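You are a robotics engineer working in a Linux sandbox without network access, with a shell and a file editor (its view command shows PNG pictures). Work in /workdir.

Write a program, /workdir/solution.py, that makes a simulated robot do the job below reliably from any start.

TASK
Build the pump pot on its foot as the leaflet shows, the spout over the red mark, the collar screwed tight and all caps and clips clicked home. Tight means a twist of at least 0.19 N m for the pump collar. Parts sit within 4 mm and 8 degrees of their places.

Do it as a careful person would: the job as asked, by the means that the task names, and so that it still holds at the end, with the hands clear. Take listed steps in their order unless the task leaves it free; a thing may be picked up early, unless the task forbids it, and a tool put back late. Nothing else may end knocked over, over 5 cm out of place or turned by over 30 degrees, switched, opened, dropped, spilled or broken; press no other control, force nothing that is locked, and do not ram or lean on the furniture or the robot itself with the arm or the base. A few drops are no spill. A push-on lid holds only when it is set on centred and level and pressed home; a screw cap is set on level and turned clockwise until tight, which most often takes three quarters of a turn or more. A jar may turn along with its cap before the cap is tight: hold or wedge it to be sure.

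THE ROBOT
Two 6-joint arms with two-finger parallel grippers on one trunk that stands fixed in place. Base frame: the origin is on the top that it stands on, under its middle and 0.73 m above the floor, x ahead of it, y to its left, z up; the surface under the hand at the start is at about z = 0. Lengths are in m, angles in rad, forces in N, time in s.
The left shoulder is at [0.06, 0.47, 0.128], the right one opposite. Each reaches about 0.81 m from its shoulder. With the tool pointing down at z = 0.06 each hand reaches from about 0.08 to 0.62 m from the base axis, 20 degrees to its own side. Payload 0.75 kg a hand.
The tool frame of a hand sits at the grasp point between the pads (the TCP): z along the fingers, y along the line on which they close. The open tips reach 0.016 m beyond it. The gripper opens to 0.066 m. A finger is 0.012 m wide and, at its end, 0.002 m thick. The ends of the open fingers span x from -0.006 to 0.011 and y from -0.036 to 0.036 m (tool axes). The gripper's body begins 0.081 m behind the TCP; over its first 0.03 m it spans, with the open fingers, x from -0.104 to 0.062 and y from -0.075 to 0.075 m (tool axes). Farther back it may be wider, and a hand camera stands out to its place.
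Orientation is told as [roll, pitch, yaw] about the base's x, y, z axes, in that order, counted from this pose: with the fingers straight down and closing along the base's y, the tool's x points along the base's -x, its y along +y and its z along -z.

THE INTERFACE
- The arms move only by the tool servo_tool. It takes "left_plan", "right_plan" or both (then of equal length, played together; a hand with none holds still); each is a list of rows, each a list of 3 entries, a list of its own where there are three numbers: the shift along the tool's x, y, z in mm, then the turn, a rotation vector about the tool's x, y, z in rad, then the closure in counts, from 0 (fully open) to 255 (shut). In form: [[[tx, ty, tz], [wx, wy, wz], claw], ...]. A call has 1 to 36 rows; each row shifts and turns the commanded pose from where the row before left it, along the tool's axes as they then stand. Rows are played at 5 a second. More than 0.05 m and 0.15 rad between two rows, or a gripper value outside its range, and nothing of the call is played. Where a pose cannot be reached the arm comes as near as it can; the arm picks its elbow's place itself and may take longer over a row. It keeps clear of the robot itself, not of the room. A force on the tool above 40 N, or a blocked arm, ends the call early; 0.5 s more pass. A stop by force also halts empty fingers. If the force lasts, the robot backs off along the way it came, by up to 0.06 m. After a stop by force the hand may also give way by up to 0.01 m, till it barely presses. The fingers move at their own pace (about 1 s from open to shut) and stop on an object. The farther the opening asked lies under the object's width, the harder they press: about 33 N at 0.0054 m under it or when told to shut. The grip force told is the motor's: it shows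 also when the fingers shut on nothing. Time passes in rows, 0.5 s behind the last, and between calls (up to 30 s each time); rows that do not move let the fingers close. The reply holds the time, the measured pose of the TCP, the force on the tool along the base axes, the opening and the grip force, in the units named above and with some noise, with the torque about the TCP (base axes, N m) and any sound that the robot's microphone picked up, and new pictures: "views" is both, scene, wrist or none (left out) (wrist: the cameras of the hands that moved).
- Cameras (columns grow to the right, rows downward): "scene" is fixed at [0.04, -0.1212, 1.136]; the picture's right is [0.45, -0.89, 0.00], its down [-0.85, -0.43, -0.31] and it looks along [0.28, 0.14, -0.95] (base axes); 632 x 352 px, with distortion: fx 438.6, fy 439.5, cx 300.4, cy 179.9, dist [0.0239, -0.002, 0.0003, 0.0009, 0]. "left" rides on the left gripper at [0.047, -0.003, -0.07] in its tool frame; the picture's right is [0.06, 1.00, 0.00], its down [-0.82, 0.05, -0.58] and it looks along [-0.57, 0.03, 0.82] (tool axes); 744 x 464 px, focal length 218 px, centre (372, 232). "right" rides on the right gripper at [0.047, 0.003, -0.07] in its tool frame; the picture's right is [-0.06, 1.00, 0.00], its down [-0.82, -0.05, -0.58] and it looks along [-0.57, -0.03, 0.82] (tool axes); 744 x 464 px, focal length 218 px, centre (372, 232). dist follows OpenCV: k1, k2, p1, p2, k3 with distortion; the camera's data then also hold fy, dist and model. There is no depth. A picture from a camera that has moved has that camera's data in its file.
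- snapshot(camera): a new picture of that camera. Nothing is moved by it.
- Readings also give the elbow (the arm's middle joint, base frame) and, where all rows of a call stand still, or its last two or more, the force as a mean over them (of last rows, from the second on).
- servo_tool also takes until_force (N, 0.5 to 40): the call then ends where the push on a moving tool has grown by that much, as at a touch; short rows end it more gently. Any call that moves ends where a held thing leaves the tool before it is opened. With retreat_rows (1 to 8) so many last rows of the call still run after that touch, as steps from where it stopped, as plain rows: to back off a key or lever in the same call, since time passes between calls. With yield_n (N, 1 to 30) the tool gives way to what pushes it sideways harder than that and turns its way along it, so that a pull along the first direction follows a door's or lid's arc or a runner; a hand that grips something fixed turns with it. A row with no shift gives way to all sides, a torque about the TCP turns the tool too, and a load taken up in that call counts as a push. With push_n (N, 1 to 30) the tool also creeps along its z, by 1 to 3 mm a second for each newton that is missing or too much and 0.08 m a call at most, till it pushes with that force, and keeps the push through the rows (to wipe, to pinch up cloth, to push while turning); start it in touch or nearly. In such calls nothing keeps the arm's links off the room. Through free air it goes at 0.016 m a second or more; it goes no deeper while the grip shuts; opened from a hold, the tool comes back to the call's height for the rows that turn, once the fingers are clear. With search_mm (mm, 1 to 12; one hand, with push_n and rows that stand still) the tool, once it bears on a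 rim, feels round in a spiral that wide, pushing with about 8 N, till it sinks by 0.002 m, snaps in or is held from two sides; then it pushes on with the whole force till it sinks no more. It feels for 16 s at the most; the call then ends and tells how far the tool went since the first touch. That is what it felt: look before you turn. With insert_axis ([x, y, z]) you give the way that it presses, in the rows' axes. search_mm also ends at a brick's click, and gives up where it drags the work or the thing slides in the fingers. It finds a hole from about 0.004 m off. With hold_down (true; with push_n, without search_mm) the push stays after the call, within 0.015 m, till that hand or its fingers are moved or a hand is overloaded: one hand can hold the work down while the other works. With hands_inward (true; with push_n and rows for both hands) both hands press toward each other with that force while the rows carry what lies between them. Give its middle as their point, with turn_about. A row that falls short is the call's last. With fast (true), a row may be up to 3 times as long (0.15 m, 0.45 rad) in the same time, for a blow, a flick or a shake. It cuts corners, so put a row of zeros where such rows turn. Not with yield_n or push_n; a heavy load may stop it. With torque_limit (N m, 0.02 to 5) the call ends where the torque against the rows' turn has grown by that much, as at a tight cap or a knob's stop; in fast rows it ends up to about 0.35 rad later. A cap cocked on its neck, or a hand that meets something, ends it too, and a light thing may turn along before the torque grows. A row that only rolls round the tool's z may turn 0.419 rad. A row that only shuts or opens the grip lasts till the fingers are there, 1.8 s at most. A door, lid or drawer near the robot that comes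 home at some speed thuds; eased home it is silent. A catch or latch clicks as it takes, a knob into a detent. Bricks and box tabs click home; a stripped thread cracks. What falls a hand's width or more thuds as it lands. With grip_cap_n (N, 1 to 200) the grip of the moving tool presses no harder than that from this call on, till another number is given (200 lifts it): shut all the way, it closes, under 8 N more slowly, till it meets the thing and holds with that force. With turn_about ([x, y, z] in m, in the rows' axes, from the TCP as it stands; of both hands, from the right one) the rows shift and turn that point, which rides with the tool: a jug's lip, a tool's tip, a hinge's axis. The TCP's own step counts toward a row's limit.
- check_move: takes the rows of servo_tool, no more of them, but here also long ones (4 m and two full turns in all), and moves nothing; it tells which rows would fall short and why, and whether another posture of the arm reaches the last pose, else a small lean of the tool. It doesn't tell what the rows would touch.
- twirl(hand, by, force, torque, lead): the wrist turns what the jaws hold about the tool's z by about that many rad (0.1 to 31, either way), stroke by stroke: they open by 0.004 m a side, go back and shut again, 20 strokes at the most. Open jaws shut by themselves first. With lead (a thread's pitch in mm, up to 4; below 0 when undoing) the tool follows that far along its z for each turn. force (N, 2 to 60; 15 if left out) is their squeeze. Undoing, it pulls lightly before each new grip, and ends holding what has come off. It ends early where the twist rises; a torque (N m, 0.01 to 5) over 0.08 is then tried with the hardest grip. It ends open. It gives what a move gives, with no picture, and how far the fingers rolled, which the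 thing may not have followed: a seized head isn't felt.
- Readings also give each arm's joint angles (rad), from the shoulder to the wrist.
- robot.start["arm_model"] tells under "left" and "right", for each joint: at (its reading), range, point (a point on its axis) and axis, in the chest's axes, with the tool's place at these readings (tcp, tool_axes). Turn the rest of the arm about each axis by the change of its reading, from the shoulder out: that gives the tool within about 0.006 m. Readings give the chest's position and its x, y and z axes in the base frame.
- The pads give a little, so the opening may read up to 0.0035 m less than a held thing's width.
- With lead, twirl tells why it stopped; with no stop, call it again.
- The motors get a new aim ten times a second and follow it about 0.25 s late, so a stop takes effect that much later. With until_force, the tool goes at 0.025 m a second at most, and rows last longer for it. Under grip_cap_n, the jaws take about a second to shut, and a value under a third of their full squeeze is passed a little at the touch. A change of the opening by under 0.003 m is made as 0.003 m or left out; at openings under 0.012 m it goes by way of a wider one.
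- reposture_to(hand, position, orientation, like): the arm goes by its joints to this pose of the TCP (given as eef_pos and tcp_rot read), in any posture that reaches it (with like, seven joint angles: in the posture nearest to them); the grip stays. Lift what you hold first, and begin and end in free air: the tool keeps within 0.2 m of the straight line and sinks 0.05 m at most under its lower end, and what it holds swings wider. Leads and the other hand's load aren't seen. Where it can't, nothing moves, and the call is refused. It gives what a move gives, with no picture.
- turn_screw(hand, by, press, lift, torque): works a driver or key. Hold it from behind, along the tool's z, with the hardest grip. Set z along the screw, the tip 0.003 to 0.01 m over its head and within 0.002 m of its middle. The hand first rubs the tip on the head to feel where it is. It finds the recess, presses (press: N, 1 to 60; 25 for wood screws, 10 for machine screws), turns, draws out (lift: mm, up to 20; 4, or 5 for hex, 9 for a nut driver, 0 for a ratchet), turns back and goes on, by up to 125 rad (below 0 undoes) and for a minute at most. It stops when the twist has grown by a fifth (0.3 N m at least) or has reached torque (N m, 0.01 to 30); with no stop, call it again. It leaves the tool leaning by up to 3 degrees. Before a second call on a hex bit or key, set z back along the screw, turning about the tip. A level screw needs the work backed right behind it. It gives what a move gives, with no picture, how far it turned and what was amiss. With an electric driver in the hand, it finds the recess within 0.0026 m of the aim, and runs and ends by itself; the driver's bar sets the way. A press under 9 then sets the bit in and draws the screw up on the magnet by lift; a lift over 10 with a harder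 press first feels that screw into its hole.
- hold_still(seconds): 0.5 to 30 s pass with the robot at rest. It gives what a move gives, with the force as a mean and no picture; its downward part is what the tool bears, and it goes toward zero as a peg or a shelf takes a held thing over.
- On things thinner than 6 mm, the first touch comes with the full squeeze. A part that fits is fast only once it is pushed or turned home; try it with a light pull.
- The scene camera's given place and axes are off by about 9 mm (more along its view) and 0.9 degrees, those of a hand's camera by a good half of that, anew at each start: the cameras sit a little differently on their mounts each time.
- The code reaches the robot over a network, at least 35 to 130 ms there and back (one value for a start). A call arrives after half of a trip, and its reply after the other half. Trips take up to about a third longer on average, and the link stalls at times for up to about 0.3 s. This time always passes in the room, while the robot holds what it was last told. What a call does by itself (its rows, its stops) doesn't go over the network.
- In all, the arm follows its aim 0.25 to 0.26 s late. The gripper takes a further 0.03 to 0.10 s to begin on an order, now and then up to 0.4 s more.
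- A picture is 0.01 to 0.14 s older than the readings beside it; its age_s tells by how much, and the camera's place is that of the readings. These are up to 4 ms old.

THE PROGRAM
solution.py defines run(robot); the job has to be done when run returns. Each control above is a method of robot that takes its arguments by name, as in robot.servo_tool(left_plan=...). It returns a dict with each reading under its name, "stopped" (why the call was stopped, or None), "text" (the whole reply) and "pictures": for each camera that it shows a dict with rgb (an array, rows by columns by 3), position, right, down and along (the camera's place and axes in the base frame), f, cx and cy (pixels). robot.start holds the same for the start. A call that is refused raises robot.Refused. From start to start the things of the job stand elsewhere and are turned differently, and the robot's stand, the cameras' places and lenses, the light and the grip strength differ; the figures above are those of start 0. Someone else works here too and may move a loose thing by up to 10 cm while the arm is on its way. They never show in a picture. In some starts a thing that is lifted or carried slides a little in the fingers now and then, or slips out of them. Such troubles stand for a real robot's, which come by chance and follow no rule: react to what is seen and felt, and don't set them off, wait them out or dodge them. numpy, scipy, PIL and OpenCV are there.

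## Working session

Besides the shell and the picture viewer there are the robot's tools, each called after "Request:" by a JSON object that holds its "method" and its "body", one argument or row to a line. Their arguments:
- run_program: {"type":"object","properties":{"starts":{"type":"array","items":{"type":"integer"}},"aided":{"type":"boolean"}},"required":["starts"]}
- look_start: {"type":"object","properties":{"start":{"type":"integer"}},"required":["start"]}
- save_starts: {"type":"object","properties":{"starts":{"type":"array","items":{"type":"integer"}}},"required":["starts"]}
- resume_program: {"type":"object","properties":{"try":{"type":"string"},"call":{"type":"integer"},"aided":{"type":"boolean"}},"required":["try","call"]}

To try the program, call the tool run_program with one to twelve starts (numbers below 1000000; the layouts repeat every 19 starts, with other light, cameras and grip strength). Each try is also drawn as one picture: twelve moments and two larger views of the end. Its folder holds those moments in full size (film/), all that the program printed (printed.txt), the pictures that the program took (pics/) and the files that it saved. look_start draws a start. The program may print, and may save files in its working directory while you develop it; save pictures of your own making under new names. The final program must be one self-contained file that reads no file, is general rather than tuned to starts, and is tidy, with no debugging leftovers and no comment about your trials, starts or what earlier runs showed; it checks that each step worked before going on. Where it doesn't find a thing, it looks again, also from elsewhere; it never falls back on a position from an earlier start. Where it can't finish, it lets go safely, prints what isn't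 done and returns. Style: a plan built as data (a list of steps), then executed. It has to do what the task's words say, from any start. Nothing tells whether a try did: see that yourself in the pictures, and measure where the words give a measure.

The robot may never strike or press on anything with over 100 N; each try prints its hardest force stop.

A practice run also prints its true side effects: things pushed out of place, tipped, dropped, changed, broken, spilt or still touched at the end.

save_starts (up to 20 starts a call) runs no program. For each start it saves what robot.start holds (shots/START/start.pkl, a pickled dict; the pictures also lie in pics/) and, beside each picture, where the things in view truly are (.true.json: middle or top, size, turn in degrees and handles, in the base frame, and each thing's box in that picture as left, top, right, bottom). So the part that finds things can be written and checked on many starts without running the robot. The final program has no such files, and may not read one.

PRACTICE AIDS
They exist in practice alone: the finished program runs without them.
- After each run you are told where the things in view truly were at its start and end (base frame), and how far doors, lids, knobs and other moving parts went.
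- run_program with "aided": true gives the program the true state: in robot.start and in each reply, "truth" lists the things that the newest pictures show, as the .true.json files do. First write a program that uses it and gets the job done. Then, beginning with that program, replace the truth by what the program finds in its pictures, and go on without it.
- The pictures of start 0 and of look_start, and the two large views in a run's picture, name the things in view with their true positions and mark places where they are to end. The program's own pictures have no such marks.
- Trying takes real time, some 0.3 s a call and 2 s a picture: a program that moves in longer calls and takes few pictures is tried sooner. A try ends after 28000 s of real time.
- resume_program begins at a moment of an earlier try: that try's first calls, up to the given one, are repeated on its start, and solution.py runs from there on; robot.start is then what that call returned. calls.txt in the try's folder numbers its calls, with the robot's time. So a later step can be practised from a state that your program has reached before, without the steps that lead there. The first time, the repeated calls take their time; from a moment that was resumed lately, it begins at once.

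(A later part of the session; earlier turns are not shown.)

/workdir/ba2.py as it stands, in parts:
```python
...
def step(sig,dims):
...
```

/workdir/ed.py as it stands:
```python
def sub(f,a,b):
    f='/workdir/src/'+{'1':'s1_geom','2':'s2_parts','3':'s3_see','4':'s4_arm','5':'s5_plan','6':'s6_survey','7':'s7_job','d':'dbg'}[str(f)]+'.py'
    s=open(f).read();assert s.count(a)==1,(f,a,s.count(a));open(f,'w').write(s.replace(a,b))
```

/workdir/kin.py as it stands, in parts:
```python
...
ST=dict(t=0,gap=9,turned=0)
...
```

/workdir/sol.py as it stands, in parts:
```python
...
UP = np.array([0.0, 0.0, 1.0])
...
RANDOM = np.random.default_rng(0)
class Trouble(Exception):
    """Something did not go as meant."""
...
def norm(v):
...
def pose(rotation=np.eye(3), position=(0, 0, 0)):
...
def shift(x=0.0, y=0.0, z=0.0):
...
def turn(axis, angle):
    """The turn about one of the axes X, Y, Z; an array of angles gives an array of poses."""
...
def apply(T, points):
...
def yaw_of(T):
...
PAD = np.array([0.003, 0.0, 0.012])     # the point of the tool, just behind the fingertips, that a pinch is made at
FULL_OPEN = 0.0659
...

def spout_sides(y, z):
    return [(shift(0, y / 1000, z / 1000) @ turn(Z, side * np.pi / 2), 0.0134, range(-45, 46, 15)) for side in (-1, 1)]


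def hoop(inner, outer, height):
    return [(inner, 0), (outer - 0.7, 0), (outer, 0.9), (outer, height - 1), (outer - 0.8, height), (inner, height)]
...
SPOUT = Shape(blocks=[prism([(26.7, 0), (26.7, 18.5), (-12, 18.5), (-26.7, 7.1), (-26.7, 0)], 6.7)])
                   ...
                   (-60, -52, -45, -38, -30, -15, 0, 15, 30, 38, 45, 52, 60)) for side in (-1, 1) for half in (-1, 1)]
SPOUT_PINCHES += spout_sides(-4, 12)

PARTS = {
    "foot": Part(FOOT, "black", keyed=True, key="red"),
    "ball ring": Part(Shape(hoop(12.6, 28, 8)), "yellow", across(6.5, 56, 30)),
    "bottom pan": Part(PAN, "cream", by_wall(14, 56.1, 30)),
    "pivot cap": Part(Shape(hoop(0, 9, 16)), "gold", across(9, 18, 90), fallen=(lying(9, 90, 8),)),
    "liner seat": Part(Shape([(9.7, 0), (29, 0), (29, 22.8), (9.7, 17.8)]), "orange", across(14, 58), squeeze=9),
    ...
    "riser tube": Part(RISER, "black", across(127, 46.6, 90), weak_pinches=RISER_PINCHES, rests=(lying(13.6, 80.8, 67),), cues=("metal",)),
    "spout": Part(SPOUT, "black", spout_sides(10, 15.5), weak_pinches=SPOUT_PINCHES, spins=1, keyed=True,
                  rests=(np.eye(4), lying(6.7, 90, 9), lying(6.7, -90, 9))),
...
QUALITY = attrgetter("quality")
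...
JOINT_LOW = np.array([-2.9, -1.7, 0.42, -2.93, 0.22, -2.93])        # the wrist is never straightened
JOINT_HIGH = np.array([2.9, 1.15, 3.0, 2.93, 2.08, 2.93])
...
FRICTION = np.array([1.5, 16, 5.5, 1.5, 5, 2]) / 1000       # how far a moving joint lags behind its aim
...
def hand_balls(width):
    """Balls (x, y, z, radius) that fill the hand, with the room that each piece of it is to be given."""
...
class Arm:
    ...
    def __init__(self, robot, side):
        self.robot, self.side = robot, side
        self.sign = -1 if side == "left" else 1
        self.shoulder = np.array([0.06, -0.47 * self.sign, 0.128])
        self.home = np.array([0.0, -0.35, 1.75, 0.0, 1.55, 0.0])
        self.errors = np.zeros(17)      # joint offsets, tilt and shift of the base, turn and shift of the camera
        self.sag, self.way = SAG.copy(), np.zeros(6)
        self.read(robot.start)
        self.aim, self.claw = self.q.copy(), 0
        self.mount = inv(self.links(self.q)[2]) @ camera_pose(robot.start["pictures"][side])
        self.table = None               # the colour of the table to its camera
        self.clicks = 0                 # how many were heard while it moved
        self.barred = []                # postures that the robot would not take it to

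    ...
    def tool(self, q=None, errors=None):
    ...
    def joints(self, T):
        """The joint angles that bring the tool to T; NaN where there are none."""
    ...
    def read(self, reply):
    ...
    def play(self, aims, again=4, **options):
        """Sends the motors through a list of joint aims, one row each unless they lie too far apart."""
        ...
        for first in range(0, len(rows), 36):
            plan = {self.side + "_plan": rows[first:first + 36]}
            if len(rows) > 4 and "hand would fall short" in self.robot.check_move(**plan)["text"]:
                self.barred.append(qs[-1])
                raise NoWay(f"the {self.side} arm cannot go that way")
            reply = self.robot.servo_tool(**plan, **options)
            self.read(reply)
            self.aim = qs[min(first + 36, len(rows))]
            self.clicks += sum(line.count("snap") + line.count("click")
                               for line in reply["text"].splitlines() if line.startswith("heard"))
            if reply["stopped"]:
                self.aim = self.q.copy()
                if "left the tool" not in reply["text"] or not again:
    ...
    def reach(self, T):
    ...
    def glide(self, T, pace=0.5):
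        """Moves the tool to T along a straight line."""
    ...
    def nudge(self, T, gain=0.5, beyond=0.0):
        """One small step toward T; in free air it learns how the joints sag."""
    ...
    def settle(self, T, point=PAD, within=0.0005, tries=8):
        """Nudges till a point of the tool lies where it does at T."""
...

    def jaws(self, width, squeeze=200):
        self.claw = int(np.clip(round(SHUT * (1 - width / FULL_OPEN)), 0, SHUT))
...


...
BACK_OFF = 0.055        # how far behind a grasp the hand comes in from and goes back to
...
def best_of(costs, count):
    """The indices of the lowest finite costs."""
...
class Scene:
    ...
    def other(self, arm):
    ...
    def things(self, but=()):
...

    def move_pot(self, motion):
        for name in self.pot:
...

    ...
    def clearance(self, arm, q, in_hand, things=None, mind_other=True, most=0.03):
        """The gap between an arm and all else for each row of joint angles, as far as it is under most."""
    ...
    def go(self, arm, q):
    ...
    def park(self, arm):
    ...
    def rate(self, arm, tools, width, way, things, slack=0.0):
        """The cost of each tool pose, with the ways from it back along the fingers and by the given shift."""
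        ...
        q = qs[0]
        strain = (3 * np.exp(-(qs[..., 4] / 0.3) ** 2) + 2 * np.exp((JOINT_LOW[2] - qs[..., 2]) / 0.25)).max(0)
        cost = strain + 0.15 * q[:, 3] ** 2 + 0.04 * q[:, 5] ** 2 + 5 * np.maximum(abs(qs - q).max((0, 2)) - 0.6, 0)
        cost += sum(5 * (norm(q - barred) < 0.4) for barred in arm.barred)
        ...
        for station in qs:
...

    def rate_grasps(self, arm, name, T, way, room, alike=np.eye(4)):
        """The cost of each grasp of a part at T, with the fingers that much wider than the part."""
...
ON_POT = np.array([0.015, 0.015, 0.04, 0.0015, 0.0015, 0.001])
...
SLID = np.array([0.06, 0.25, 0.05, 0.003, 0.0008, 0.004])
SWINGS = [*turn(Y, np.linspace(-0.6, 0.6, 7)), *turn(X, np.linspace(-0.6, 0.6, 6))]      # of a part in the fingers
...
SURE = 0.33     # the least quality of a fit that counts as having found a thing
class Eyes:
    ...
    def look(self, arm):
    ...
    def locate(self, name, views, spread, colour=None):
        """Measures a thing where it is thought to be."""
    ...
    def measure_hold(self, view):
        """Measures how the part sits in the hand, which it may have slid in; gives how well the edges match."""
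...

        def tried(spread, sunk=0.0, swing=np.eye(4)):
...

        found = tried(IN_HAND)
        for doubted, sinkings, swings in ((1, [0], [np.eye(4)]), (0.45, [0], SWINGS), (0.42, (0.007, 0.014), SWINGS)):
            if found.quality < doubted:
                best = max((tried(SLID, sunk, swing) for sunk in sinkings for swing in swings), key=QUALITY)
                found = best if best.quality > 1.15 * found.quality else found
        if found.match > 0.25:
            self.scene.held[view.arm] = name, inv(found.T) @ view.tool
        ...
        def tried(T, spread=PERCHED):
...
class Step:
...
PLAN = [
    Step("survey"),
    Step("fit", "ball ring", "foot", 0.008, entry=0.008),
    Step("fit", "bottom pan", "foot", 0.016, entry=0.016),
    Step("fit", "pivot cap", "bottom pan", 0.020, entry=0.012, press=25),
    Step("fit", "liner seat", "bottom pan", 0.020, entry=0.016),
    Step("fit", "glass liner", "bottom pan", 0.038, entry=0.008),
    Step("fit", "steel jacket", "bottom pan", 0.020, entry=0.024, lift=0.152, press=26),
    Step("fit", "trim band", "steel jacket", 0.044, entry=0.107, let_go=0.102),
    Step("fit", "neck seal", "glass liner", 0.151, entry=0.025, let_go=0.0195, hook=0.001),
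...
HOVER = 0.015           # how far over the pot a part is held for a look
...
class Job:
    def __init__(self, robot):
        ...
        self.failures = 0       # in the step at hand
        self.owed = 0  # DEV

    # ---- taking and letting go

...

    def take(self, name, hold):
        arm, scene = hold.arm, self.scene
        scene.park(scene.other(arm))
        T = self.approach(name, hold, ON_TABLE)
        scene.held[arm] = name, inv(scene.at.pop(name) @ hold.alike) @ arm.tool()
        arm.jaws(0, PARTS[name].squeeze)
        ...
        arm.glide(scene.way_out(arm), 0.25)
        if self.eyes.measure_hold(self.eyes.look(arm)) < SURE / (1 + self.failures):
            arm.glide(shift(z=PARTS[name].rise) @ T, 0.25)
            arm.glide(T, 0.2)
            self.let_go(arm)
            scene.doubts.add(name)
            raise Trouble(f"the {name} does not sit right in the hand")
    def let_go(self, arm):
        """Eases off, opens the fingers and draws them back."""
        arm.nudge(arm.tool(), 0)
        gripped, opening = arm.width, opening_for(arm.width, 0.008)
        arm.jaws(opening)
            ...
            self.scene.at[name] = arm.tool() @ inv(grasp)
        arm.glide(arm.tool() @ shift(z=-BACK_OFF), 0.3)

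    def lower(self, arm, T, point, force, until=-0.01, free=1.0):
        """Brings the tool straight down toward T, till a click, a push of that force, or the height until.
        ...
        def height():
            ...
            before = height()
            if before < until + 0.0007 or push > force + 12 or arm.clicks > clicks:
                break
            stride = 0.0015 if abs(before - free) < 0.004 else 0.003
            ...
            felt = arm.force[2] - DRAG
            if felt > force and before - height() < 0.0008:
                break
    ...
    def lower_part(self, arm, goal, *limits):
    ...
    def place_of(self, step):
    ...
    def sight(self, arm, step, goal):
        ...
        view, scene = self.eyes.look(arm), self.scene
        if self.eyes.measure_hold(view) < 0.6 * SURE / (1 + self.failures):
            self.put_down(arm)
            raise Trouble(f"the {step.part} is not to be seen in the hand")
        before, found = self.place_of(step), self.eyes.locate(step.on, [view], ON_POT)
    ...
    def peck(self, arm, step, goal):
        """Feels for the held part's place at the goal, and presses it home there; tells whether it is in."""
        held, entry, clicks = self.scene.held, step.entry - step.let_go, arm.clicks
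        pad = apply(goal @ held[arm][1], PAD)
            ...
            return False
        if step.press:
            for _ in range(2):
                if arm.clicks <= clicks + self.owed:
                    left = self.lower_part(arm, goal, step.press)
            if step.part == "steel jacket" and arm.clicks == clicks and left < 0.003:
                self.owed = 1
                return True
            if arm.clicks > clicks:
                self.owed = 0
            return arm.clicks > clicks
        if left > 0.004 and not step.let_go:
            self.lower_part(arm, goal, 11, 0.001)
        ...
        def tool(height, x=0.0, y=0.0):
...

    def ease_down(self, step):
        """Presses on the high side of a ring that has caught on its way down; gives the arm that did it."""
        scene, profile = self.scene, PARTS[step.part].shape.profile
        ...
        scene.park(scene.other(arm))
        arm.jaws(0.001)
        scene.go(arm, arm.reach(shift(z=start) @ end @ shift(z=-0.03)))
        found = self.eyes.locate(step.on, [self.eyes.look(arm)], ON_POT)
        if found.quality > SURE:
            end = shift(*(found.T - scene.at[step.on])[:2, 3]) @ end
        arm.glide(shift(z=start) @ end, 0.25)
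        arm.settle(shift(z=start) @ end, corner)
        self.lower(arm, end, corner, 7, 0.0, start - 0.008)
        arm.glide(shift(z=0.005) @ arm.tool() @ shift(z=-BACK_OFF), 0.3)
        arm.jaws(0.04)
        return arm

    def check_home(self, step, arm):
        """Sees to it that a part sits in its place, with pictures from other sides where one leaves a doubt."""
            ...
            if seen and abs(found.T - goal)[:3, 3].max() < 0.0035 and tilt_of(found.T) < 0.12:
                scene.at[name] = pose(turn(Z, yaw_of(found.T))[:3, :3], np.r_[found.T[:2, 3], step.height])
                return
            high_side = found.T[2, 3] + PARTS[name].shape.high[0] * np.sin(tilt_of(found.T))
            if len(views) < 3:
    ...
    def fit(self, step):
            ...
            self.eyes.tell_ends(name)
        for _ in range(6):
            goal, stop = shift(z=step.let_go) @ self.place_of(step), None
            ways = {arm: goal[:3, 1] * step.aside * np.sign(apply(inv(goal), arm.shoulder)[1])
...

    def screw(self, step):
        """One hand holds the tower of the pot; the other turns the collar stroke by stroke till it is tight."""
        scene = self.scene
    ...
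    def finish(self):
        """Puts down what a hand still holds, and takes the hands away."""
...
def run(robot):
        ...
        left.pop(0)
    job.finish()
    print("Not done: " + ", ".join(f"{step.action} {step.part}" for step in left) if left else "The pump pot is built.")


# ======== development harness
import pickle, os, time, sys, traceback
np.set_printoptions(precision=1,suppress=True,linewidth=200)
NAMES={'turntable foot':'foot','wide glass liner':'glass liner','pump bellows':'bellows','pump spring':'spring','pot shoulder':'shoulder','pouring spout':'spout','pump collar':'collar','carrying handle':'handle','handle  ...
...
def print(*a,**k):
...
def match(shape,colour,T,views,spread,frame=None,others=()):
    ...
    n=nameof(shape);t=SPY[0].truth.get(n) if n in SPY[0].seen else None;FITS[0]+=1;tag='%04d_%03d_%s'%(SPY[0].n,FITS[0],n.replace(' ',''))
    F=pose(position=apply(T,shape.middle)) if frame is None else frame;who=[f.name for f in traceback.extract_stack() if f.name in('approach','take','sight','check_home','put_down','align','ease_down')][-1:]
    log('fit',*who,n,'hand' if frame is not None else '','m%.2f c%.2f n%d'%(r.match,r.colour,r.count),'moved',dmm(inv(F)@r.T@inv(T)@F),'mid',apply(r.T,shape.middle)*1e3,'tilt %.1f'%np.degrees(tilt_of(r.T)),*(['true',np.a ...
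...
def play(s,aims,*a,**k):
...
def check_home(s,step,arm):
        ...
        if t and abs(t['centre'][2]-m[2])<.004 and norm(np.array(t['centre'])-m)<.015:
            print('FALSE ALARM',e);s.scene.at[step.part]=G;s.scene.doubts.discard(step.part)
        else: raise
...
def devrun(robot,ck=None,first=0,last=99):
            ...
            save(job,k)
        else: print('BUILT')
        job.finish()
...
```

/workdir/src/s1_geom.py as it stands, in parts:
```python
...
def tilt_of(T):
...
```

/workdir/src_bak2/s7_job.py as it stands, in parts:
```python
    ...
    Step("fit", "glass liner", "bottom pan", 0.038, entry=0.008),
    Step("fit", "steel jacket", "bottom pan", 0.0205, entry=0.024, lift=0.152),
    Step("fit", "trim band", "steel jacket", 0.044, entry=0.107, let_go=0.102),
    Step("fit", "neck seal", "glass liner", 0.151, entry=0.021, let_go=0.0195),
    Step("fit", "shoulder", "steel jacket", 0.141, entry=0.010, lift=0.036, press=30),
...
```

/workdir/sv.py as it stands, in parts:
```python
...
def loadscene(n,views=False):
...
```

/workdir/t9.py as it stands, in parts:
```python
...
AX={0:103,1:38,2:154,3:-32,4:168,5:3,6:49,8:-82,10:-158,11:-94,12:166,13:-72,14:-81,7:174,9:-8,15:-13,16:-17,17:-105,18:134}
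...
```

```bash
cd /workdir; cat > e2.py <<'E'
from ed import sub
sub(6,'''        for doubted, sinkings, swings in ((1, [0], [np.eye(4)]), (0.45, [0], SWINGS), (0.42, (0.007, 0.014), SWINGS)):
            if found.quality < doubted:
                best = max((tried(SLID, sunk, swing) for sunk in sinkings for swing in swings), key=QUALITY)
                found = best if best.quality > 1.15 * found.quality else found
''','''        for sinkings, swings, better in (([0], [np.eye(4)], 1.15), ([0], SWINGS, 1.3), ((0.007, 0.014), SWINGS, 1.3)):
            if found.quality * better < 0.57 or len(swings) == 1:
                best = max((tried(SLID, sunk, swing) for sunk in sinkings for swing in swings), key=QUALITY)
                found = best if best.quality > better * found.quality else found
''')
sub(5,'''        strain = (3 * np.exp(-(qs[..., 4] / 0.3) ** 2) + 2 * np.exp((JOINT_LOW[2] - qs[..., 2]) / 0.25)).max(0)
''','''        spare = np.minimum(qs - JOINT_LOW, JOINT_HIGH - qs)
        strain = (3 * np.exp(-(qs[..., 4] / 0.3) ** 2) + 5 * np.exp(-spare[..., 2] / 0.17)
                  + 4 * np.exp(-spare.min(-1) / 0.05)).max(0)
''')
sub(2,'''def spout_sides(y, z):
    return [(shift(0, y / 1000, z / 1000) @ turn(Z, side * np.pi / 2), 0.0134, range(-45, 46, 15)) for side in (-1, 1)]
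''','''def spout_sides(y, z):
    """Pinches across the spout; the steeper ones lie higher, so that no corner of a fingertip comes lower."""
    return [(shift(0, y / 1000, (z + 0.035 * abs(pitch)) / 1000) @ turn(Z, side * np.pi / 2), 0.0134, [pitch])
            for side in (-1, 1) for pitch in range(-45, 46, 15)]
''')
sub(2,'spout_sides(10, 15.5)','spout_sides(7, 17)')
sub(2,'spout_sides(-4, 12)','spout_sides(-4, 11.5)')
sub(4,'''            self.clicks += sum(line.count("snap") + line.count("click")
''','''            self.clicks += sum(line.count("snap") + line.count("click") - line.count("pop")
''')
sub(4,"# how many were heard while it moved","# how many were heard while it moved, less the pops of clips that came apart")
sub(7,'''entry=0.024, lift=0.152, press=26),
''','''entry=0.024, lift=0.152),
    Step("press", "steel jacket", "bottom pan", 0.020, press=18),
''')
sub(7,'''        self.owed = 0  # DEV

''','''
    def clicks_owed(self, step):
        """How many clicks are still to be heard for the steps up to this one."""
        return sum(one.press > 0 for one in PLAN[:PLAN.index(step) + 1]) - sum(arm.clicks for arm in self.scene.arms)

''')
sub(7,'''    def take(self, name, hold):
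''','''    def holds_well(self, view):
        """Measures the held part; tells whether it shows in the hand and has not slid far in the fingers."""
        pinch = apply(self.scene.held[view.arm][1], PAD)
        seen = self.eyes.measure_hold(view) > 0.38 - 0.06 * self.failures
        return seen and norm(apply(self.scene.held[view.arm][1], PAD) - pinch) < 0.009 + 0.002 * self.failures

    def take(self, name, hold):
''')
sub(7,'''        if self.eyes.measure_hold(self.eyes.look(arm)) < SURE / (1 + self.failures):
            arm.glide(shift(z=PARTS[name].rise) @ T, 0.25)
            arm.glide(T, 0.2)
            self.let_go(arm)
''','''        if not self.holds_well(self.eyes.look(arm)):
            arm.glide(shift(z=max(PARTS[name].rise, 0.024)) @ T, 0.25)
            self.lower(arm, T, PAD, 4, 0.0, 0.004)
            self.let_go(arm)
''')
sub(7,'''        """Eases off, opens the fingers and draws them back."""
        arm.nudge(arm.tool(), 0)
        gripped,''','''        """Eases off, opens the fingers and draws them back as far as the arm reaches."""
        arm.relax()
        gripped,''')
sub(7,'''        arm.glide(arm.tool() @ shift(z=-BACK_OFF), 0.3)

    def lower(''','''        for back in (BACK_OFF, 0.04, 0.025, 0.012):
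            with suppress(NoWay):
                return arm.glide(arm.tool() @ shift(z=-back), 0.3)

    def lower(''')
sub(4,'''    def jaws(self''','''    def relax(self):
        """Stays where it is, and pushes no more."""
        self.play([self.q + self.sag + self.way * FRICTION])

    def jaws(self''')
sub(7,"            arm.nudge(arm.tool(), 0)\n            arm.jaws(FULL_OPEN)","            arm.relax()\n            arm.jaws(FULL_OPEN)")
sub(7,"or arm.clicks > clicks:\n                break","or arm.clicks != clicks:\n                break")
sub(7,"if felt > force and before - height() < 0.0008:","if felt > force + (0 if before - height() < 0.0008 else 4):")
sub(7,"        if self.eyes.measure_hold(view) < 0.6 * SURE / (1 + self.failures):","        if not self.holds_well(view):")
sub(7,'''is not to be seen in the hand")''','''has shifted in the hand")''')
sub(7,"held, entry, clicks = self.scene.held, step.entry - step.let_go, arm.clicks","held, entry, owed = self.scene.held, step.entry - step.let_go, self.clicks_owed(step)")
sub(7,'''            for _ in range(2):
                if arm.clicks <= clicks + self.owed:
                    left = self.lower_part(arm, goal, step.press)
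            if step.part == "steel jacket" and arm.clicks == clicks and left < 0.003:
                self.owed = 1
                return True
            if arm.clicks > clicks:
                self.owed = 0
            return arm.clicks > clicks
''','''            for _ in range(3):      # a press on the pot's axis also brings home what lies under the part
                if self.clicks_owed(step) >= (owed if step.offset else min(owed, 1)):
                    self.lower_part(arm, goal, step.press)
            return self.clicks_owed(step) < owed
''')
sub(7,'''                scene.park(scene.other(arm))
                return self.let_go(arm)
''','''                if step.press:
                    del scene.held[arm]
                    scene.add_to_pot(step.part, self.place_of(step))
                scene.park(scene.other(arm))
                return self.let_go(arm)
''')
sub(5,'''    def move_pot(''','''    def add_to_pot(self, name, T):
        self.at[name] = T
        self.pot += [name] * (name not in self.pot)

    def move_pot(''')
sub(7,'''                scene.at[name] = pose(turn(Z, yaw_of(found.T))[:3, :3], np.r_[found.T[:2, 3], step.height])
                return
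''','''                return scene.add_to_pot(name, shift(*found.T[:2, 3], step.height) @ turn(Z, yaw_of(found.T)))
''')
sub(7,'''        for _ in range(6):
            goal, stop''','''        for _ in range(7):
            if name in scene.pot:
                return
            goal, stop''')
sub(7,'''                    if step.press:
                        scene.at[name] = self.place_of(step)
                    else:
                        self.check_home(step, arm)
                    return scene.pot.append(name)
''','''                    return None if step.press else self.check_home(step, arm)
''')
sub(7,'''    def ease_down(self, step):
''','''    def bring_fingers(self, arm, on, end, tip, over):
        """Brings the shut fingers to that far over a pose by the pot; gives the pose as the hand's camera finds it."""
        scene = self.scene
        arm.jaws(0.001)
        scene.go(arm, arm.reach(shift(z=over) @ end @ shift(z=-0.03)))
        found = self.eyes.locate(on, [self.eyes.look(arm)], ON_POT)
        if found.quality > SURE:
            end = shift(*(found.T - scene.at[on])[:2, 3]) @ end
        arm.glide(shift(z=over) @ end, 0.25)
        arm.settle(shift(z=over) @ end, tip)
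        return end

    def withdraw_fingers(self, arm):
        arm.glide(shift(z=0.005) @ arm.tool() @ shift(z=-BACK_OFF), 0.3)
        arm.jaws(0.04)

    def ease_down(self, step):
''')
sub(7,'''        arm.jaws(0.001)
        scene.go(arm, arm.reach(shift(z=start) @ end @ shift(z=-0.03)))
        found = self.eyes.locate(step.on, [self.eyes.look(arm)], ON_POT)
        if found.quality > SURE:
            end = shift(*(found.T - scene.at[step.on])[:2, 3]) @ end
        arm.glide(shift(z=start) @ end, 0.25)
        arm.settle(shift(z=start) @ end, corner)
        self.lower(arm, end, corner, 7, 0.0, start - 0.008)
        arm.glide(shift(z=0.005) @ arm.tool() @ shift(z=-BACK_OFF), 0.3)
        arm.jaws(0.04)
''','''        self.lower(arm, self.bring_fingers(arm, step.on, end, corner, start), corner, 7, 0.0, start - 0.008)
        self.withdraw_fingers(arm)
''')
sub(7,'''    def screw(self, step):
''','''    def press(self, step):
        """Lays the shut fingers of both hands across the jacket's rim, on opposite sides, and presses till it clicks."""
        scene, tip, owed = self.scene, np.array([0.003, 0, 0.016]), self.clicks_owed(step)
        if owed < 1 or self.failures > 1:       # failing that, the shoulder presses it home
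            return
        lean, heading = RANDOM.uniform((0.95, -0.7), (1.2, 0.7), (30, 2)).T
        leaning = turn(Z, heading) @ turn(Y, np.pi + lean) @ turn(Z, np.arange(30) * np.pi) @ shift(*-tip)
        sides = scene.at[step.part] @ turn(Z, np.arange(24) * np.pi / 12)[:, None]
        tools = sides @ shift(0.043, 0, PARTS[step.part].shape.high[2] + 0.005) @ leaning
        costs = [scene.rate(arm, tools, 0.002, UP * 0.02, scene.things([step.part])) + heading ** 2 - 2 * lean
                 for arm in scene.arms]
        pairs = best_of(costs[0].min(1) + np.roll(costs[1].min(1), 12), 1)
        if not pairs:
            raise Trouble(f"the hands have no room to press the {step.part} home")
        for arm in scene.arms:
            scene.park(arm)
        ends = {arm: self.bring_fingers(arm, step.part, tools[side, cost[side].argmin()], tip, 0.012)
                for arm, cost, side in zip(scene.arms, costs, (pairs[0][0], pairs[0][0] - 12))}
        for force, arm in zip(step.press * np.array([0.25, 0.5, 0.75, 0.9, 1, 1]), scene.arms * 3):
            if self.clicks_owed(step) == owed:
                self.lower(arm, ends[arm], tip, force, -0.008, 0.004)
        for arm in scene.arms:
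            arm.relax()
        for arm in scene.arms:
            self.withdraw_fingers(arm)
        if self.clicks_owed(step) >= owed:
            raise Trouble(f"the {step.part} does not click home")

    def screw(self, step):
''')
sub(7,'''    job.finish()
    print("Not done: " + ", ".join(f"{step.action} {step.part}" for step in left) if left else "The pump pot is built.")''','''    job.finish()
    if left:
        print("Not done: " + ", ".join(f"{step.action} {step.part}".strip() for step in left))
    elif job.clicks_owed(PLAN[-1]) > 0:
        print("Not done: the pot is put together, but one of its clips may not be home.")
    else:
        print("The pump pot is built.")''')
sub('d',"else: print('BUILT')","else: print('BUILT','owed',job.clicks_owed(PLAN[-1]))")
sub('d',"print('FALSE ALARM',e);s.scene.at[step.part]=G;","print('FALSE ALARM',e);s.scene.add_to_pot(step.part,G);")
sub('d',"'align','ease_down')","'align','bring_fingers')")
E
python e2.py; cat src/s[0-9]*.py src/dbg.py > sol.py; cat kin.py
```

```text
from sv import *
import sol,types
ST=dict(t=0,gap=9,turned=0)
def play(s,aims,*a_,**k):
    sc=JOB[0].scene;qs=np.array([a-s.sag-s.way*FRICTION if a is not s.aim else s.q for a in aims])
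    ST['t']+=.65+.2*len(aims)
    if len(aims)>8 and ST.get('go'): ST['gap']=min(ST['gap'],sc.clearance(s,qs,sc.load(s)).min())
    if not ST.get('hold'): s.q=qs[-1]
    s.aim=aims[-1];s.width=max(FULL_OPEN*(1-s.claw/255),ST.get('w',{}).get(s,0));return {}
Arm.play=play;Arm.give=lambda *a:0*a[0].q
_jaws=Arm.jaws
def jaws(s,w,*a):
    if ST.get('screw') and w==0: ST['turned']+=1;s.torque=np.array([0,0,0.]);w=.058
    ST['w']={};_jaws(s,w if w>0 else .012);ST['t']+=1
Arm.jaws=jaws
_nudge=Arm.nudge
def nudge(s,T,*a):
    _nudge(s,T,*a)
    if ST.get('screw'): s.torque=-s.tool()[:3,2]*(ST['turned']>10)*.7
Arm.nudge=nudge
_go=Scene.go
def go(s,arm,q):
    ST['go']=1
    try: _go(s,arm,q)
    finally: ST['go']=0
Scene.go=go
Eyes.look=lambda s,arm:types.SimpleNamespace(arm=arm,T=arm.tool()@arm.lens(),tool=arm.tool(),q=arm.q)
Eyes.review=lambda *a:None
def locate(s,name,views,spread,colour=None):
    T=s.scene.at[name]
    if ST.get('align') and name=='shoulder': ST['align']=0;T=T@turn(Z,.1)
    return Fit(T,1,500,0,1)
Eyes.locate=locate;Eyes.measure_hold=lambda s,v:1.
def lower(s,arm,T,*a):
    arm.nudge(T);arm.clicks+=1;ST['t']+=8;return 0
Job.lower=lower
_take=Job.take
def take(s,name,hold):
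    _take(s,name,hold);hold.arm.width=hold.width;ST['w']={hold.arm:hold.width};ST['mv'].append('%s%s %.1f p%.0f'%('' if name==ST['name'] else name+' ',hold.arm.side[0],hold.cost,np.degrees(np.pi-tilt_of(hold.grasp))))
Job.take=take
from t9 import AX
def tell_ends(s,name):
    T=s.scene.at[name];V=[]
    for k in range(2): V.append(s.look_at(PARTS[name].shape,T,V,[name],(0,1.5),T[:3,2]))
    if not s.__dict__.get('told') and n in AX and np.cos(np.arctan2(T[1,2],T[0,2])-np.radians(AX[n]))<0: s.scene.at[name]=T@end_for_end(130)[0]
    s.told=1
Eyes.tell_ends=tell_ends
def swing(s,arm,on):
    T=arm.tool()@inv(s.scene.held[arm][1])
    try: v=s.look_at(PARTS[on].shape,s.scene.at[on],[],[on],(.8,1.5),T[:3,0]);d=v.T[:3,3]-apply(s.scene.at[on],UP*.04);ST['mv'].append('watch d%.0f slant %.0f'%(norm(d)*1e3,np.degrees(np.arccos(unit(d)[2]))))
    except NoWay: ST['mv'].append('NO WATCH')
Eyes.measure_swing=swing
sol.log=lambda *a:None
JOB=[0]
for n in map(int,sys.argv[1:]):
    job,V,tr=loadscene(n);JOB[0]=job;ST.update(t=0,turned=0);del V
    for k,step in list(enumerate(PLAN))[1:]:
        ST.update(gap=9,mv=[],name=step.part,screw=step.action=='screw',align=step.action=='align');t0=time.time()
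        ok=job.carry_out(step)
        print(n,k,'%-12s'%step.part,'OK ' if ok else 'FAIL','f%d'%job.failures,ST['mv'],'gap %.0f'%(ST['gap']*1e3),'t%.0f'%ST['t'],'cpu %.1f'%(time.time()-t0),flush=True)
        if not ok:
            job.scene.held={};job.scene.at[step.part]=job.place_of(step);job.scene.pot.append(step.part)
            for a in job.scene.arms: a.q=a.home.copy()
```

```bash
cd /workdir; sed -i 's/arm.nudge(T);arm.clicks+=1;/arm.nudge(T);arm.clicks+=a[1]>=9;/' kin.py; python - <<'E'
s=open('kin.py').read()
s=s.replace("from t9 import AX","""_bf=Job.bring_fingers
def bf(s,arm,on,end,*a):
    ST['mv'].append('%s lean %.2f q %s'%(arm.side[0],np.pi-tilt_of(end),arm.joints(end).round(1).tolist()));return _bf(s,arm,on,end,*a)
Job.bring_fingers=bf
from t9 import AX""")
open('kin.py','w').write(s)
E
export OMP_NUM_THREADS=1; (timeout 570 python kin.py 0 1 2 3 4 5 6 7 8 > v/k1.txt 2>&1 &); timeout 570 python kin.py 9 10 11 12 13 14 15 16 17 18 > v/k2.txt 2>&1; cat v/k1.txt v/k2.txt | grep -E "^[0-9]+ (7|12) |FAIL|f[1-9]|rror|:" | cut -c1-200
```

```text
0 7 steel jacket OK  f0 ['l lean 1.17 q [1.6, 0.2, 2.0, -1.4, 1.1, -1.0]', 'r lean 1.11 q [0.7, 0.5, 1.4, 1.2, 1.4, 1.2]'] gap 26 t353 cpu 0.6
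0 12 spout        OK  f0 ['l 3.4 p38', 'l 1.4 p15'] gap 2 t657 cpu 2.3
1 7 steel jacket OK  f0 ['l lean 1.11 q [0.5, 0.5, 1.5, 1.1, 1.5, 1.1]', 'r lean 1.15 q [1.5, 0.4, 1.7, -1.3, 1.0, -1.2]'] gap 26 t338 cpu 0.6
1 12 spout        OK  f0 ['r 2.9 p38', 'l 1.5 p0'] gap 2 t643 cpu 2.3
2 7 steel jacket OK  f0 ['l lean 1.19 q [0.5, 0.3, 1.8, 1.1, 1.5, 1.0]', 'r lean 1.19 q [1.5, 0.2, 1.9, -1.8, 0.6, -1.0]'] gap 30 t353 cpu 0.5
2 12 spout        OK  f0 ['r 3.3 p38', 'l 1.5 p0'] gap 2 t707 cpu 2.8
3 7 steel jacket OK  f0 ['l lean 1.17 q [0.5, 0.3, 1.8, 1.3, 1.2, 1.1]', 'r lean 1.18 q [0.8, 0.3, 1.8, 1.6, 0.8, 1.2]'] gap 30 t363 cpu 0.6
3 12 spout        OK  f0 ['r 3.3 p45', 'l 1.5 p15'] gap 2 t648 cpu 3.0
4 7 steel jacket OK  f0 ['l lean 1.12 q [0.5, 0.5, 1.5, 1.1, 1.5, 1.2]', 'r lean 1.20 q [1.5, 0.3, 1.8, -1.5, 0.9, 2.0]'] gap 22 t310 cpu 0.7
4 12 spout        OK  f0 ['l 1.5 p90', 'r 2.8 p38', 'l 1.4 p0'] gap 2 t723 cpu 6.7
5 7 steel jacket OK  f0 ['l lean 1.17 q [0.6, 0.2, 1.9, 1.4, 1.1, 1.0]', 'r lean 1.19 q [0.7, 0.3, 1.9, 1.5, 0.9, -2.0]'] gap 30 t362 cpu 0.7
5 12 spout        OK  f0 ['r 2.7 p90', 'r 3.9 p38', 'l 1.5 p15'] gap -1 t725 cpu 6.0
6 7 steel jacket OK  f0 ['l lean 1.16 q [0.5, 0.6, 1.4, 1.1, 1.6, -2.0]', 'r lean 1.16 q [1.4, 0.3, 1.9, -1.5, 0.7, 1.9]'] gap 27 t349 cpu 0.6
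6 12 spout        OK  f0 ['r 3.2 p38', 'l 1.5 p0'] gap 2 t655 cpu 2.5
7 7 steel jacket OK  f0 ['l lean 1.14 q [0.1, 0.1, 2.1, 1.2, 1.4, 1.0]', 'r lean 1.17 q [0.9, 0.7, 1.2, 1.3, 0.7, -1.6]'] gap 22 t303 cpu 0.6
7 12 spout        OK  f0 ['l 3.2 p38', 'l 1.2 p0'] gap 2 t643 cpu 2.4
8 7 steel jacket OK  f0 ['l lean 1.19 q [0.7, 0.3, 1.8, 1.5, 1.0, 1.2]', 'r lean 1.17 q [0.7, 0.2, 2.1, 1.6, 0.8, 1.0]'] gap 26 t348 cpu 0.6
8 12 spout        OK  f0 ['r 1.5 p90', 'l 2.9 p38', 'r 1.9 p30'] gap 2 t745 cpu 4.9
9 7 steel jacket OK  f0 ['l lean 1.17 q [0.4, 0.4, 1.7, 1.2, 1.6, -2.1]', 'r lean 1.14 q [1.5, 0.4, 1.6, -1.5, 0.8, 1.8]'] gap 30 t355 cpu 0.6
9 12 spout        OK  f0 ['r 4.2 p38', 'l 1.3 p0'] gap 2 t695 cpu 2.6
10 7 steel jacket OK  f0 ['l lean 1.16 q [1.4, 0.1, 2.1, -1.6, 0.7, -1.0]', 'r lean 1.16 q [0.6, 0.6, 1.3, 1.2, 1.5, 1.3]'] gap 22 t350 cpu 0.6
fit neck seal: no hand can take the neck seal
10 9 neck seal    OK  f1 ['r 3.2 p15'] gap 10 t458 cpu 8.6
10 12 spout        OK  f0 ['l 3.0 p38', 'l 1.7 p30'] gap 2 t657 cpu 2.3
11 7 steel jacket OK  f0 ['l lean 1.18 q [0.6, 0.5, 1.6, 1.3, 1.2, 1.1]', 'r lean 1.19 q [0.5, 0.3, 1.8, 1.4, 1.2, -2.0]'] gap 30 t365 cpu 0.6
11 12 spout        OK  f0 ['r 1.4 p90', 'l 2.8 p38', 'r 1.4 p15'] gap 2 t719 cpu 5.6
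12 7 steel jacket OK  f0 ['l lean 1.18 q [0.4, 0.3, 1.8, 1.3, 1.4, 1.0]', 'r lean 1.14 q [0.8, 0.3, 1.8, 1.5, 0.7, 1.2]'] gap 30 t295 cpu 0.6
12 12 spout        OK  f0 ['l 1.8 p90', 'r 2.8 p38', 'l 1.5 p30'] gap 2 t647 cpu 6.0
13 7 steel jacket OK  f0 ['l lean 1.16 q [1.6, 0.3, 1.8, -1.5, 0.8, 1.9]', 'r lean 1.18 q [0.6, 0.4, 1.6, 1.1, 1.5, 1.1]'] gap 21 t351 cpu 0.6
13 12 spout        OK  f0 ['r 2.2 p90', 'l 1.2 p90', 'l 3.4 p52', 'r 1.2 p0'] gap 2 t737 cpu 12.3
14 7 steel jacket OK  f0 ['l lean 1.16 q [0.5, 0.4, 1.6, 1.1, 1.5, 1.1]', 'r lean 1.18 q [1.4, 0.3, 1.9, -1.6, 0.7, -1.1]'] gap 22 t333 cpu 0.7
14 12 spout        OK  f0 ['l 1.2 p90', 'r 2.8 p38', 'l 1.5 p15'] gap 2 t767 cpu 5.2
15 7 steel jacket OK  f0 ['l lean 1.18 q [0.8, 0.6, 1.4, 1.2, 1.3, 1.2]', 'r lean 1.17 q [1.6, 0.1, 2.1, -1.3, 1.1, -1.1]'] gap 29 t404 cpu 0.5
15 12 spout        OK  f0 ['r 8.7 p128', 'l 2.7 p38', 'r 2.7 p0'] gap 2 t806 cpu 13.3
16 7 steel jacket OK  f0 ['l lean 1.18 q [1.5, 0.1, 2.2, -1.7, 0.8, -1.0]', 'r lean 1.20 q [0.6, 0.6, 1.3, 1.2, 1.5, 1.3]'] gap 28 t353 cpu 0.8
16 12 spout        OK  f0 ['r 1.3 p90', 'r 3.3 p38', 'l 1.3 p15'] gap 2 t701 cpu 4.9
17 7 steel jacket OK  f0 ['l lean 1.12 q [1.5, 0.3, 1.8, -1.3, 0.9, -1.3]', 'r lean 1.18 q [0.5, 0.5, 1.5, 1.2, 1.5, 1.2]'] gap 26 t357 cpu 0.6
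17 12 spout        OK  f0 ['l 1.8 p90', 'l 2.8 p38', 'r 10.1 p0', 'r 10.0 p0', 'r 10.6 p0'] gap 2 t766 cpu 28.8
18 7 steel jacket OK  f0 ['l lean 1.19 q [1.4, 0.2, 2.0, -1.7, 0.7, -1.1]', 'r lean 1.17 q [0.6, 0.4, 1.7, 1.2, 1.3, 1.1]'] gap 30 t354 cpu 0.6
18 12 spout        OK  f0 ['r 4.3 p38', 'r 1.6 p15'] gap 2 t667 cpu 5.4
```

```bash
cd /workdir; export OMP_NUM_THREADS=1; cat v/k1.txt v/k2.txt | grep -E "^[0-9]+ " | awk '{n=gsub(/ p[0-9]+/,"&"); if (n>2 || $0 ~ / (1[0-9]|[5-9])\.[0-9] p/) print}' | cut -c1-150; sed -e 's/^sol.log=lambda \*a:None/sol.log=lambda *a:None\n_nm=Scene.next_move\ndef nm(s,name,stages,*a):\n    r=_nm(s,name,stages,*a)\n    if name=="spout": print("  at",s.at[name][:3,3]*1e3,"yaw %.0f"%np.degrees(yaw_of(s.at[name])),"stop",None if r[1] is None else (r[1][:3,3]*1e3,np.degrees(yaw_of(r[1]))),[(round(f,1),[round(c.min(),1) for c in cs.values()]) for st,cs,f in stages if st is r[1]],"goal",[round(c.min(),1) for c in stages[0][1].values()],r[0].arm.side,r[0].cost)\n    return r\nScene.next_move=nm/' kin.py > kin2.py; timeout 500 python kin2.py 17 | grep -A6 "^17 11"
```

```text
3 6 steel jacket OK  f0 ['l 3.4 p133', 'l 1.8 p38', 'l 1.9 p30'] gap 20 t315 cpu 15.0
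3 11 riser tube   OK  f0 ['r 5.3 p90'] gap 16 t552 cpu 6.6
4 12 spout        OK  f0 ['l 1.5 p90', 'r 2.8 p38', 'l 1.4 p0'] gap 2 t723 cpu 6.7
5 12 spout        OK  f0 ['r 2.7 p90', 'r 3.9 p38', 'l 1.5 p15'] gap -1 t725 cpu 6.0
8 12 spout        OK  f0 ['r 1.5 p90', 'l 2.9 p38', 'r 1.9 p30'] gap 2 t745 cpu 4.9
11 12 spout        OK  f0 ['r 1.4 p90', 'l 2.8 p38', 'r 1.4 p15'] gap 2 t719 cpu 5.6
12 12 spout        OK  f0 ['l 1.8 p90', 'r 2.8 p38', 'l 1.5 p30'] gap 2 t647 cpu 6.0
13 12 spout        OK  f0 ['r 2.2 p90', 'l 1.2 p90', 'l 3.4 p52', 'r 1.2 p0'] gap 2 t737 cpu 12.3
14 11 riser tube   OK  f0 ['spout r 2.1 p90', 'r 5.8 p105', 'l 2.2 p45'] gap 11 t622 cpu 19.4
14 12 spout        OK  f0 ['l 1.2 p90', 'r 2.8 p38', 'l 1.5 p15'] gap 2 t767 cpu 5.2
15 6 steel jacket OK  f0 ['l 3.7 p133', 'l 2.5 p47', 'r 1.5 p15'] gap 10 t356 cpu 16.9
15 12 spout        OK  f0 ['r 8.7 p128', 'l 2.7 p38', 'r 2.7 p0'] gap 2 t806 cpu 13.3
16 12 spout        OK  f0 ['r 1.3 p90', 'r 3.3 p38', 'l 1.3 p15'] gap 2 t701 cpu 4.9
17 12 spout        OK  f0 ['l 1.8 p90', 'l 2.8 p38', 'r 10.1 p0', 'r 10.0 p0', 'r 10.6 p0'] gap 2 t766 cpu 28.8
17 11 riser tube   OK  f0 ['r 2.2 p45'] gap 5 t563 cpu 1.4
  at [435.2 170.6   6.3] yaw -119 stop (array([310. ,  83.9,   6.7]), np.float64(-128.43660470557884)) [(np.float64(13.5), [np.float64(0.5), np.float64(inf)])] goal [np.float64(inf), np.float64(9.4)] left 1.8016625773174944
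  at [310.   83.9   6.7] yaw -128 stop (array([202.5,  34.5,   0. ]), np.float64(36.09589574285754)) [(np.float64(11.0), [np.float64(0.8), np.float64(0.5)])] goal [np.float64(inf), np.float64(9.4)] left 2.7711324535273283
  at [202.5  34.5   0. ] yaw 36 stop None [(0, [np.float64(inf), np.float64(9.4)])] goal [np.float64(inf), np.float64(9.4)] right 9.961226834198165
  at [206.8  51.    0. ] yaw -87 stop None [(0, [np.float64(inf), np.float64(9.4)])] goal [np.float64(inf), np.float64(9.4)] right 10.113581463834155
  at [194.5  32.5   0. ] yaw 58 stop None [(0, [np.float64(inf), np.float64(9.4)])] goal [np.float64(inf), np.float64(9.4)] right 9.959227303684974
17 12 spout        OK  f0 ['l 1.8 p90', 'l 2.8 p38', 'r 10.0 p0', 'r 10.1 p0', 'r 10.0 p0'] gap 2 t772 cpu 30.8
```

```bash
cd /workdir; export OMP_NUM_THREADS=1; cat > t28.py <<'E'
from sv import *
import sol
for n in map(int,sys.argv[1:]):
    job,V,tr=loadscene(n);sc=job.scene
    for st in PLAN[1:12]:
        if st.action=='fit': sc.add_to_pot(st.part,job.place_of(st))
    st=PLAN[12];G=job.place_of(st);P=PARTS['spout'];out=[]
    for arm in sc.arms:
        way=UP*(st.entry+HOVER);c=(sc.rate_grasps(arm,'spout',G,way,.008)+P.weak)[:,0]
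        out.append(arm.side[0]+' '+' '.join('%.0f:%.1f'%(np.degrees(P.slants[k]),c[k]) for k in np.argsort(c)[:3] if np.isfinite(c[k])))
        if len(sys.argv)==2:
            for k in range(14):
                T=G@P.grasps[k,0];qs=arm.joints(np.array([T,T@shift(z=-BACK_OFF),shift(*way)@T]))
                print(arm.side,np.degrees(P.slants[k]),c[k],qs[0].round(2).tolist(),qs[1].round(2).tolist(),None if np.isnan(qs).any() else sc.clearance(arm,qs,hand_balls(.0214),sc.things(['spout'])+[(SPOUT,G)],False)*1e3)
    print(n,G[:2,3]*1e3,'yaw %.0f'%np.degrees(yaw_of(G)),out,flush=True)
E
python t28.py 17; python t28.py 0 1 2 3 4 5 6 7 8 9 10 11 12 13 14 15 16 17 18
```

```text
left -45.0 inf [1.29, 0.87, 0.49, -0.74, 1.64, 1.36] [nan, nan, nan, nan, nan, nan] None
left -29.999999999999996 inf [nan, nan, nan, nan, nan, nan] [nan, nan, nan, nan, nan, nan] None
left -14.999999999999998 inf [nan, nan, nan, nan, nan, nan] [nan, nan, nan, nan, nan, nan] None
left 0.0 inf [nan, nan, nan, nan, nan, nan] [nan, nan, nan, nan, nan, nan] None
left 14.999999999999998 inf [nan, nan, nan, nan, nan, nan] [nan, nan, nan, nan, nan, nan] None
left 29.999999999999996 inf [nan, nan, nan, nan, nan, nan] [nan, nan, nan, nan, nan, nan] None
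left 45.0 inf [nan, nan, nan, nan, nan, nan] [nan, nan, nan, nan, nan, nan] None
left -45.0 inf [nan, nan, nan, nan, nan, nan] [nan, nan, nan, nan, nan, nan] None
left -29.999999999999996 inf [nan, nan, nan, nan, nan, nan] [nan, nan, nan, nan, nan, nan] None
left -14.999999999999998 inf [nan, nan, nan, nan, nan, nan] [nan, nan, nan, nan, nan, nan] None
left 0.0 inf [nan, nan, nan, nan, nan, nan] [nan, nan, nan, nan, nan, nan] None
left 14.999999999999998 inf [nan, nan, nan, nan, nan, nan] [nan, nan, nan, nan, nan, nan] None
left 29.999999999999996 inf [nan, nan, nan, nan, nan, nan] [nan, nan, nan, nan, nan, nan] None
left 45.0 inf [1.29, 0.86, 0.53, -0.74, 1.62, -1.76] [nan, nan, nan, nan, nan, nan] None
right -45.0 inf [1.2, 0.24, 1.57, -0.75, 1.02, 1.42] [1.28, 0.15, 1.56, -0.73, 1.14, 1.4] [-14.3   4.7  -6. ]
right -29.999999999999996 inf [1.11, 0.3, 1.37, -0.42, 1.18, 1.12] [1.16, 0.24, 1.3, -0.41, 1.32, 1.11] [-9.9  3.6  1.7]
right -14.999999999999998 inf [1.02, 0.42, 1.12, -0.16, 1.42, 0.93] [1.05, 0.4, 0.96, -0.16, 1.59, 0.92] [-1.4  8.2  8. ]
right 0.0 inf [0.94, 0.6, 0.8, 0.04, 1.73, 0.84] [nan, nan, nan, nan, nan, nan] None
right 14.999999999999998 inf [nan, nan, nan, nan, nan, nan] [nan, nan, nan, nan, nan, nan] None
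right 29.999999999999996 inf [nan, nan, nan, nan, nan, nan] [nan, nan, nan, nan, nan, nan] None
right 45.0 inf [nan, nan, nan, nan, nan, nan] [nan, nan, nan, nan, nan, nan] None
right -45.0 inf [nan, nan, nan, nan, nan, nan] [nan, nan, nan, nan, nan, nan] None
right -29.999999999999996 inf [nan, nan, nan, nan, nan, nan] [nan, nan, nan, nan, nan, nan] None
right -14.999999999999998 inf [nan, nan, nan, nan, nan, nan] [nan, nan, nan, nan, nan, nan] None
right 0.0 9.419337067354203 [0.95, 0.57, 0.84, 0.04, 1.71, -2.29] [0.95, 0.7, 0.42, 0.04, 2.01, -2.29] [ 4.1 19.5 10.2]
right 14.999999999999998 inf [1.03, 0.4, 1.15, -0.16, 1.41, -2.2] [1.06, 0.39, 1.0, -0.16, 1.58, -2.21] [-6.1  8.2  5.7]
right 29.999999999999996 inf [1.12, 0.29, 1.39, -0.42, 1.17, -2.0] [1.17, 0.23, 1.33, -0.42, 1.31, -2.01] [-12.6   3.6  -1.5]
right 45.0 inf [1.2, 0.23, 1.59, -0.76, 1.01, -1.71] [1.29, 0.15, 1.58, -0.74, 1.14, -1.72] [-12.7   2.8  -9.1]
17 [362.2 -47.8] yaw 100 ['l ', 'r 0:9.4']
0 [211.7  21. ] yaw -88 ['l -15:0.9 15:1.0 30:1.0', 'r -30:1.2 30:1.2 -45:1.3']
1 [265.7  58.8] yaw -81 ['l -15:0.9 15:0.9 0:0.9', 'r -45:1.4 45:1.4 30:1.9']
2 [242.9  40.4] yaw -14 ['l 0:0.9 0:1.1', 'r -30:0.9 -45:1.2 -15:1.2']
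3 [291.4  57.1] yaw -87 ['l -15:0.9 15:1.0 -30:1.0', 'r 45:1.6 -45:1.6 30:6.8']
4 [297.  112.2] yaw -171 ['l -15:0.7 0:0.7 -30:0.9', 'r ']
5 [258.9  27. ] yaw -92 ['l -15:0.9 -30:1.0 15:1.0', 'r 45:1.4 -45:1.4 30:1.6']
6 [267.   56.9] yaw -91 ['l -15:0.8 15:0.9 0:1.0', 'r 45:1.9 -45:2.0']
7 [391.5 183.9] yaw 77 ['l 0:0.7 0:1.0 -15:5.4', 'r ']
8 [355.3 -76.9] yaw -1 ['l ', 'r -15:0.8 -30:0.9 15:1.0']
9 [251.1 116.3] yaw -93 ['l 0:0.7 -15:0.8 0:0.9', 'r ']
10 [265.7   2.3] yaw -89 ['l -30:1.1 30:1.1 45:1.2', 'r -30:1.1 30:1.1 45:1.2']
11 [296.  -41.5] yaw -77 ['l ', 'r -15:0.8 -30:0.9 15:1.0']
12 [324.9 128.8] yaw -174 ['l -15:0.7 0:0.8 -30:0.9', 'r ']
13 [199.  -81.4] yaw -68 ['l ', 'r 0:0.7 -15:0.8 15:0.9']
14 [273.6  60.7] yaw -84 ['l -15:0.9 15:0.9 0:0.9', 'r 45:1.5 -45:1.5 30:3.4']
15 [327.9 -47.7] yaw 90 ['l ', 'r 0:2.0 0:2.2']
16 [308.8  72.2] yaw 170 ['l -15:0.8 -30:0.9 15:1.0', 'r ']
17 [362.2 -47.8] yaw 100 ['l ', 'r 0:9.4']
18 [241.8 -25.4] yaw -103 ['l -30:1.0 30:1.1 -45:1.2', 'r -15:1.1 15:1.1 30:1.1']
```

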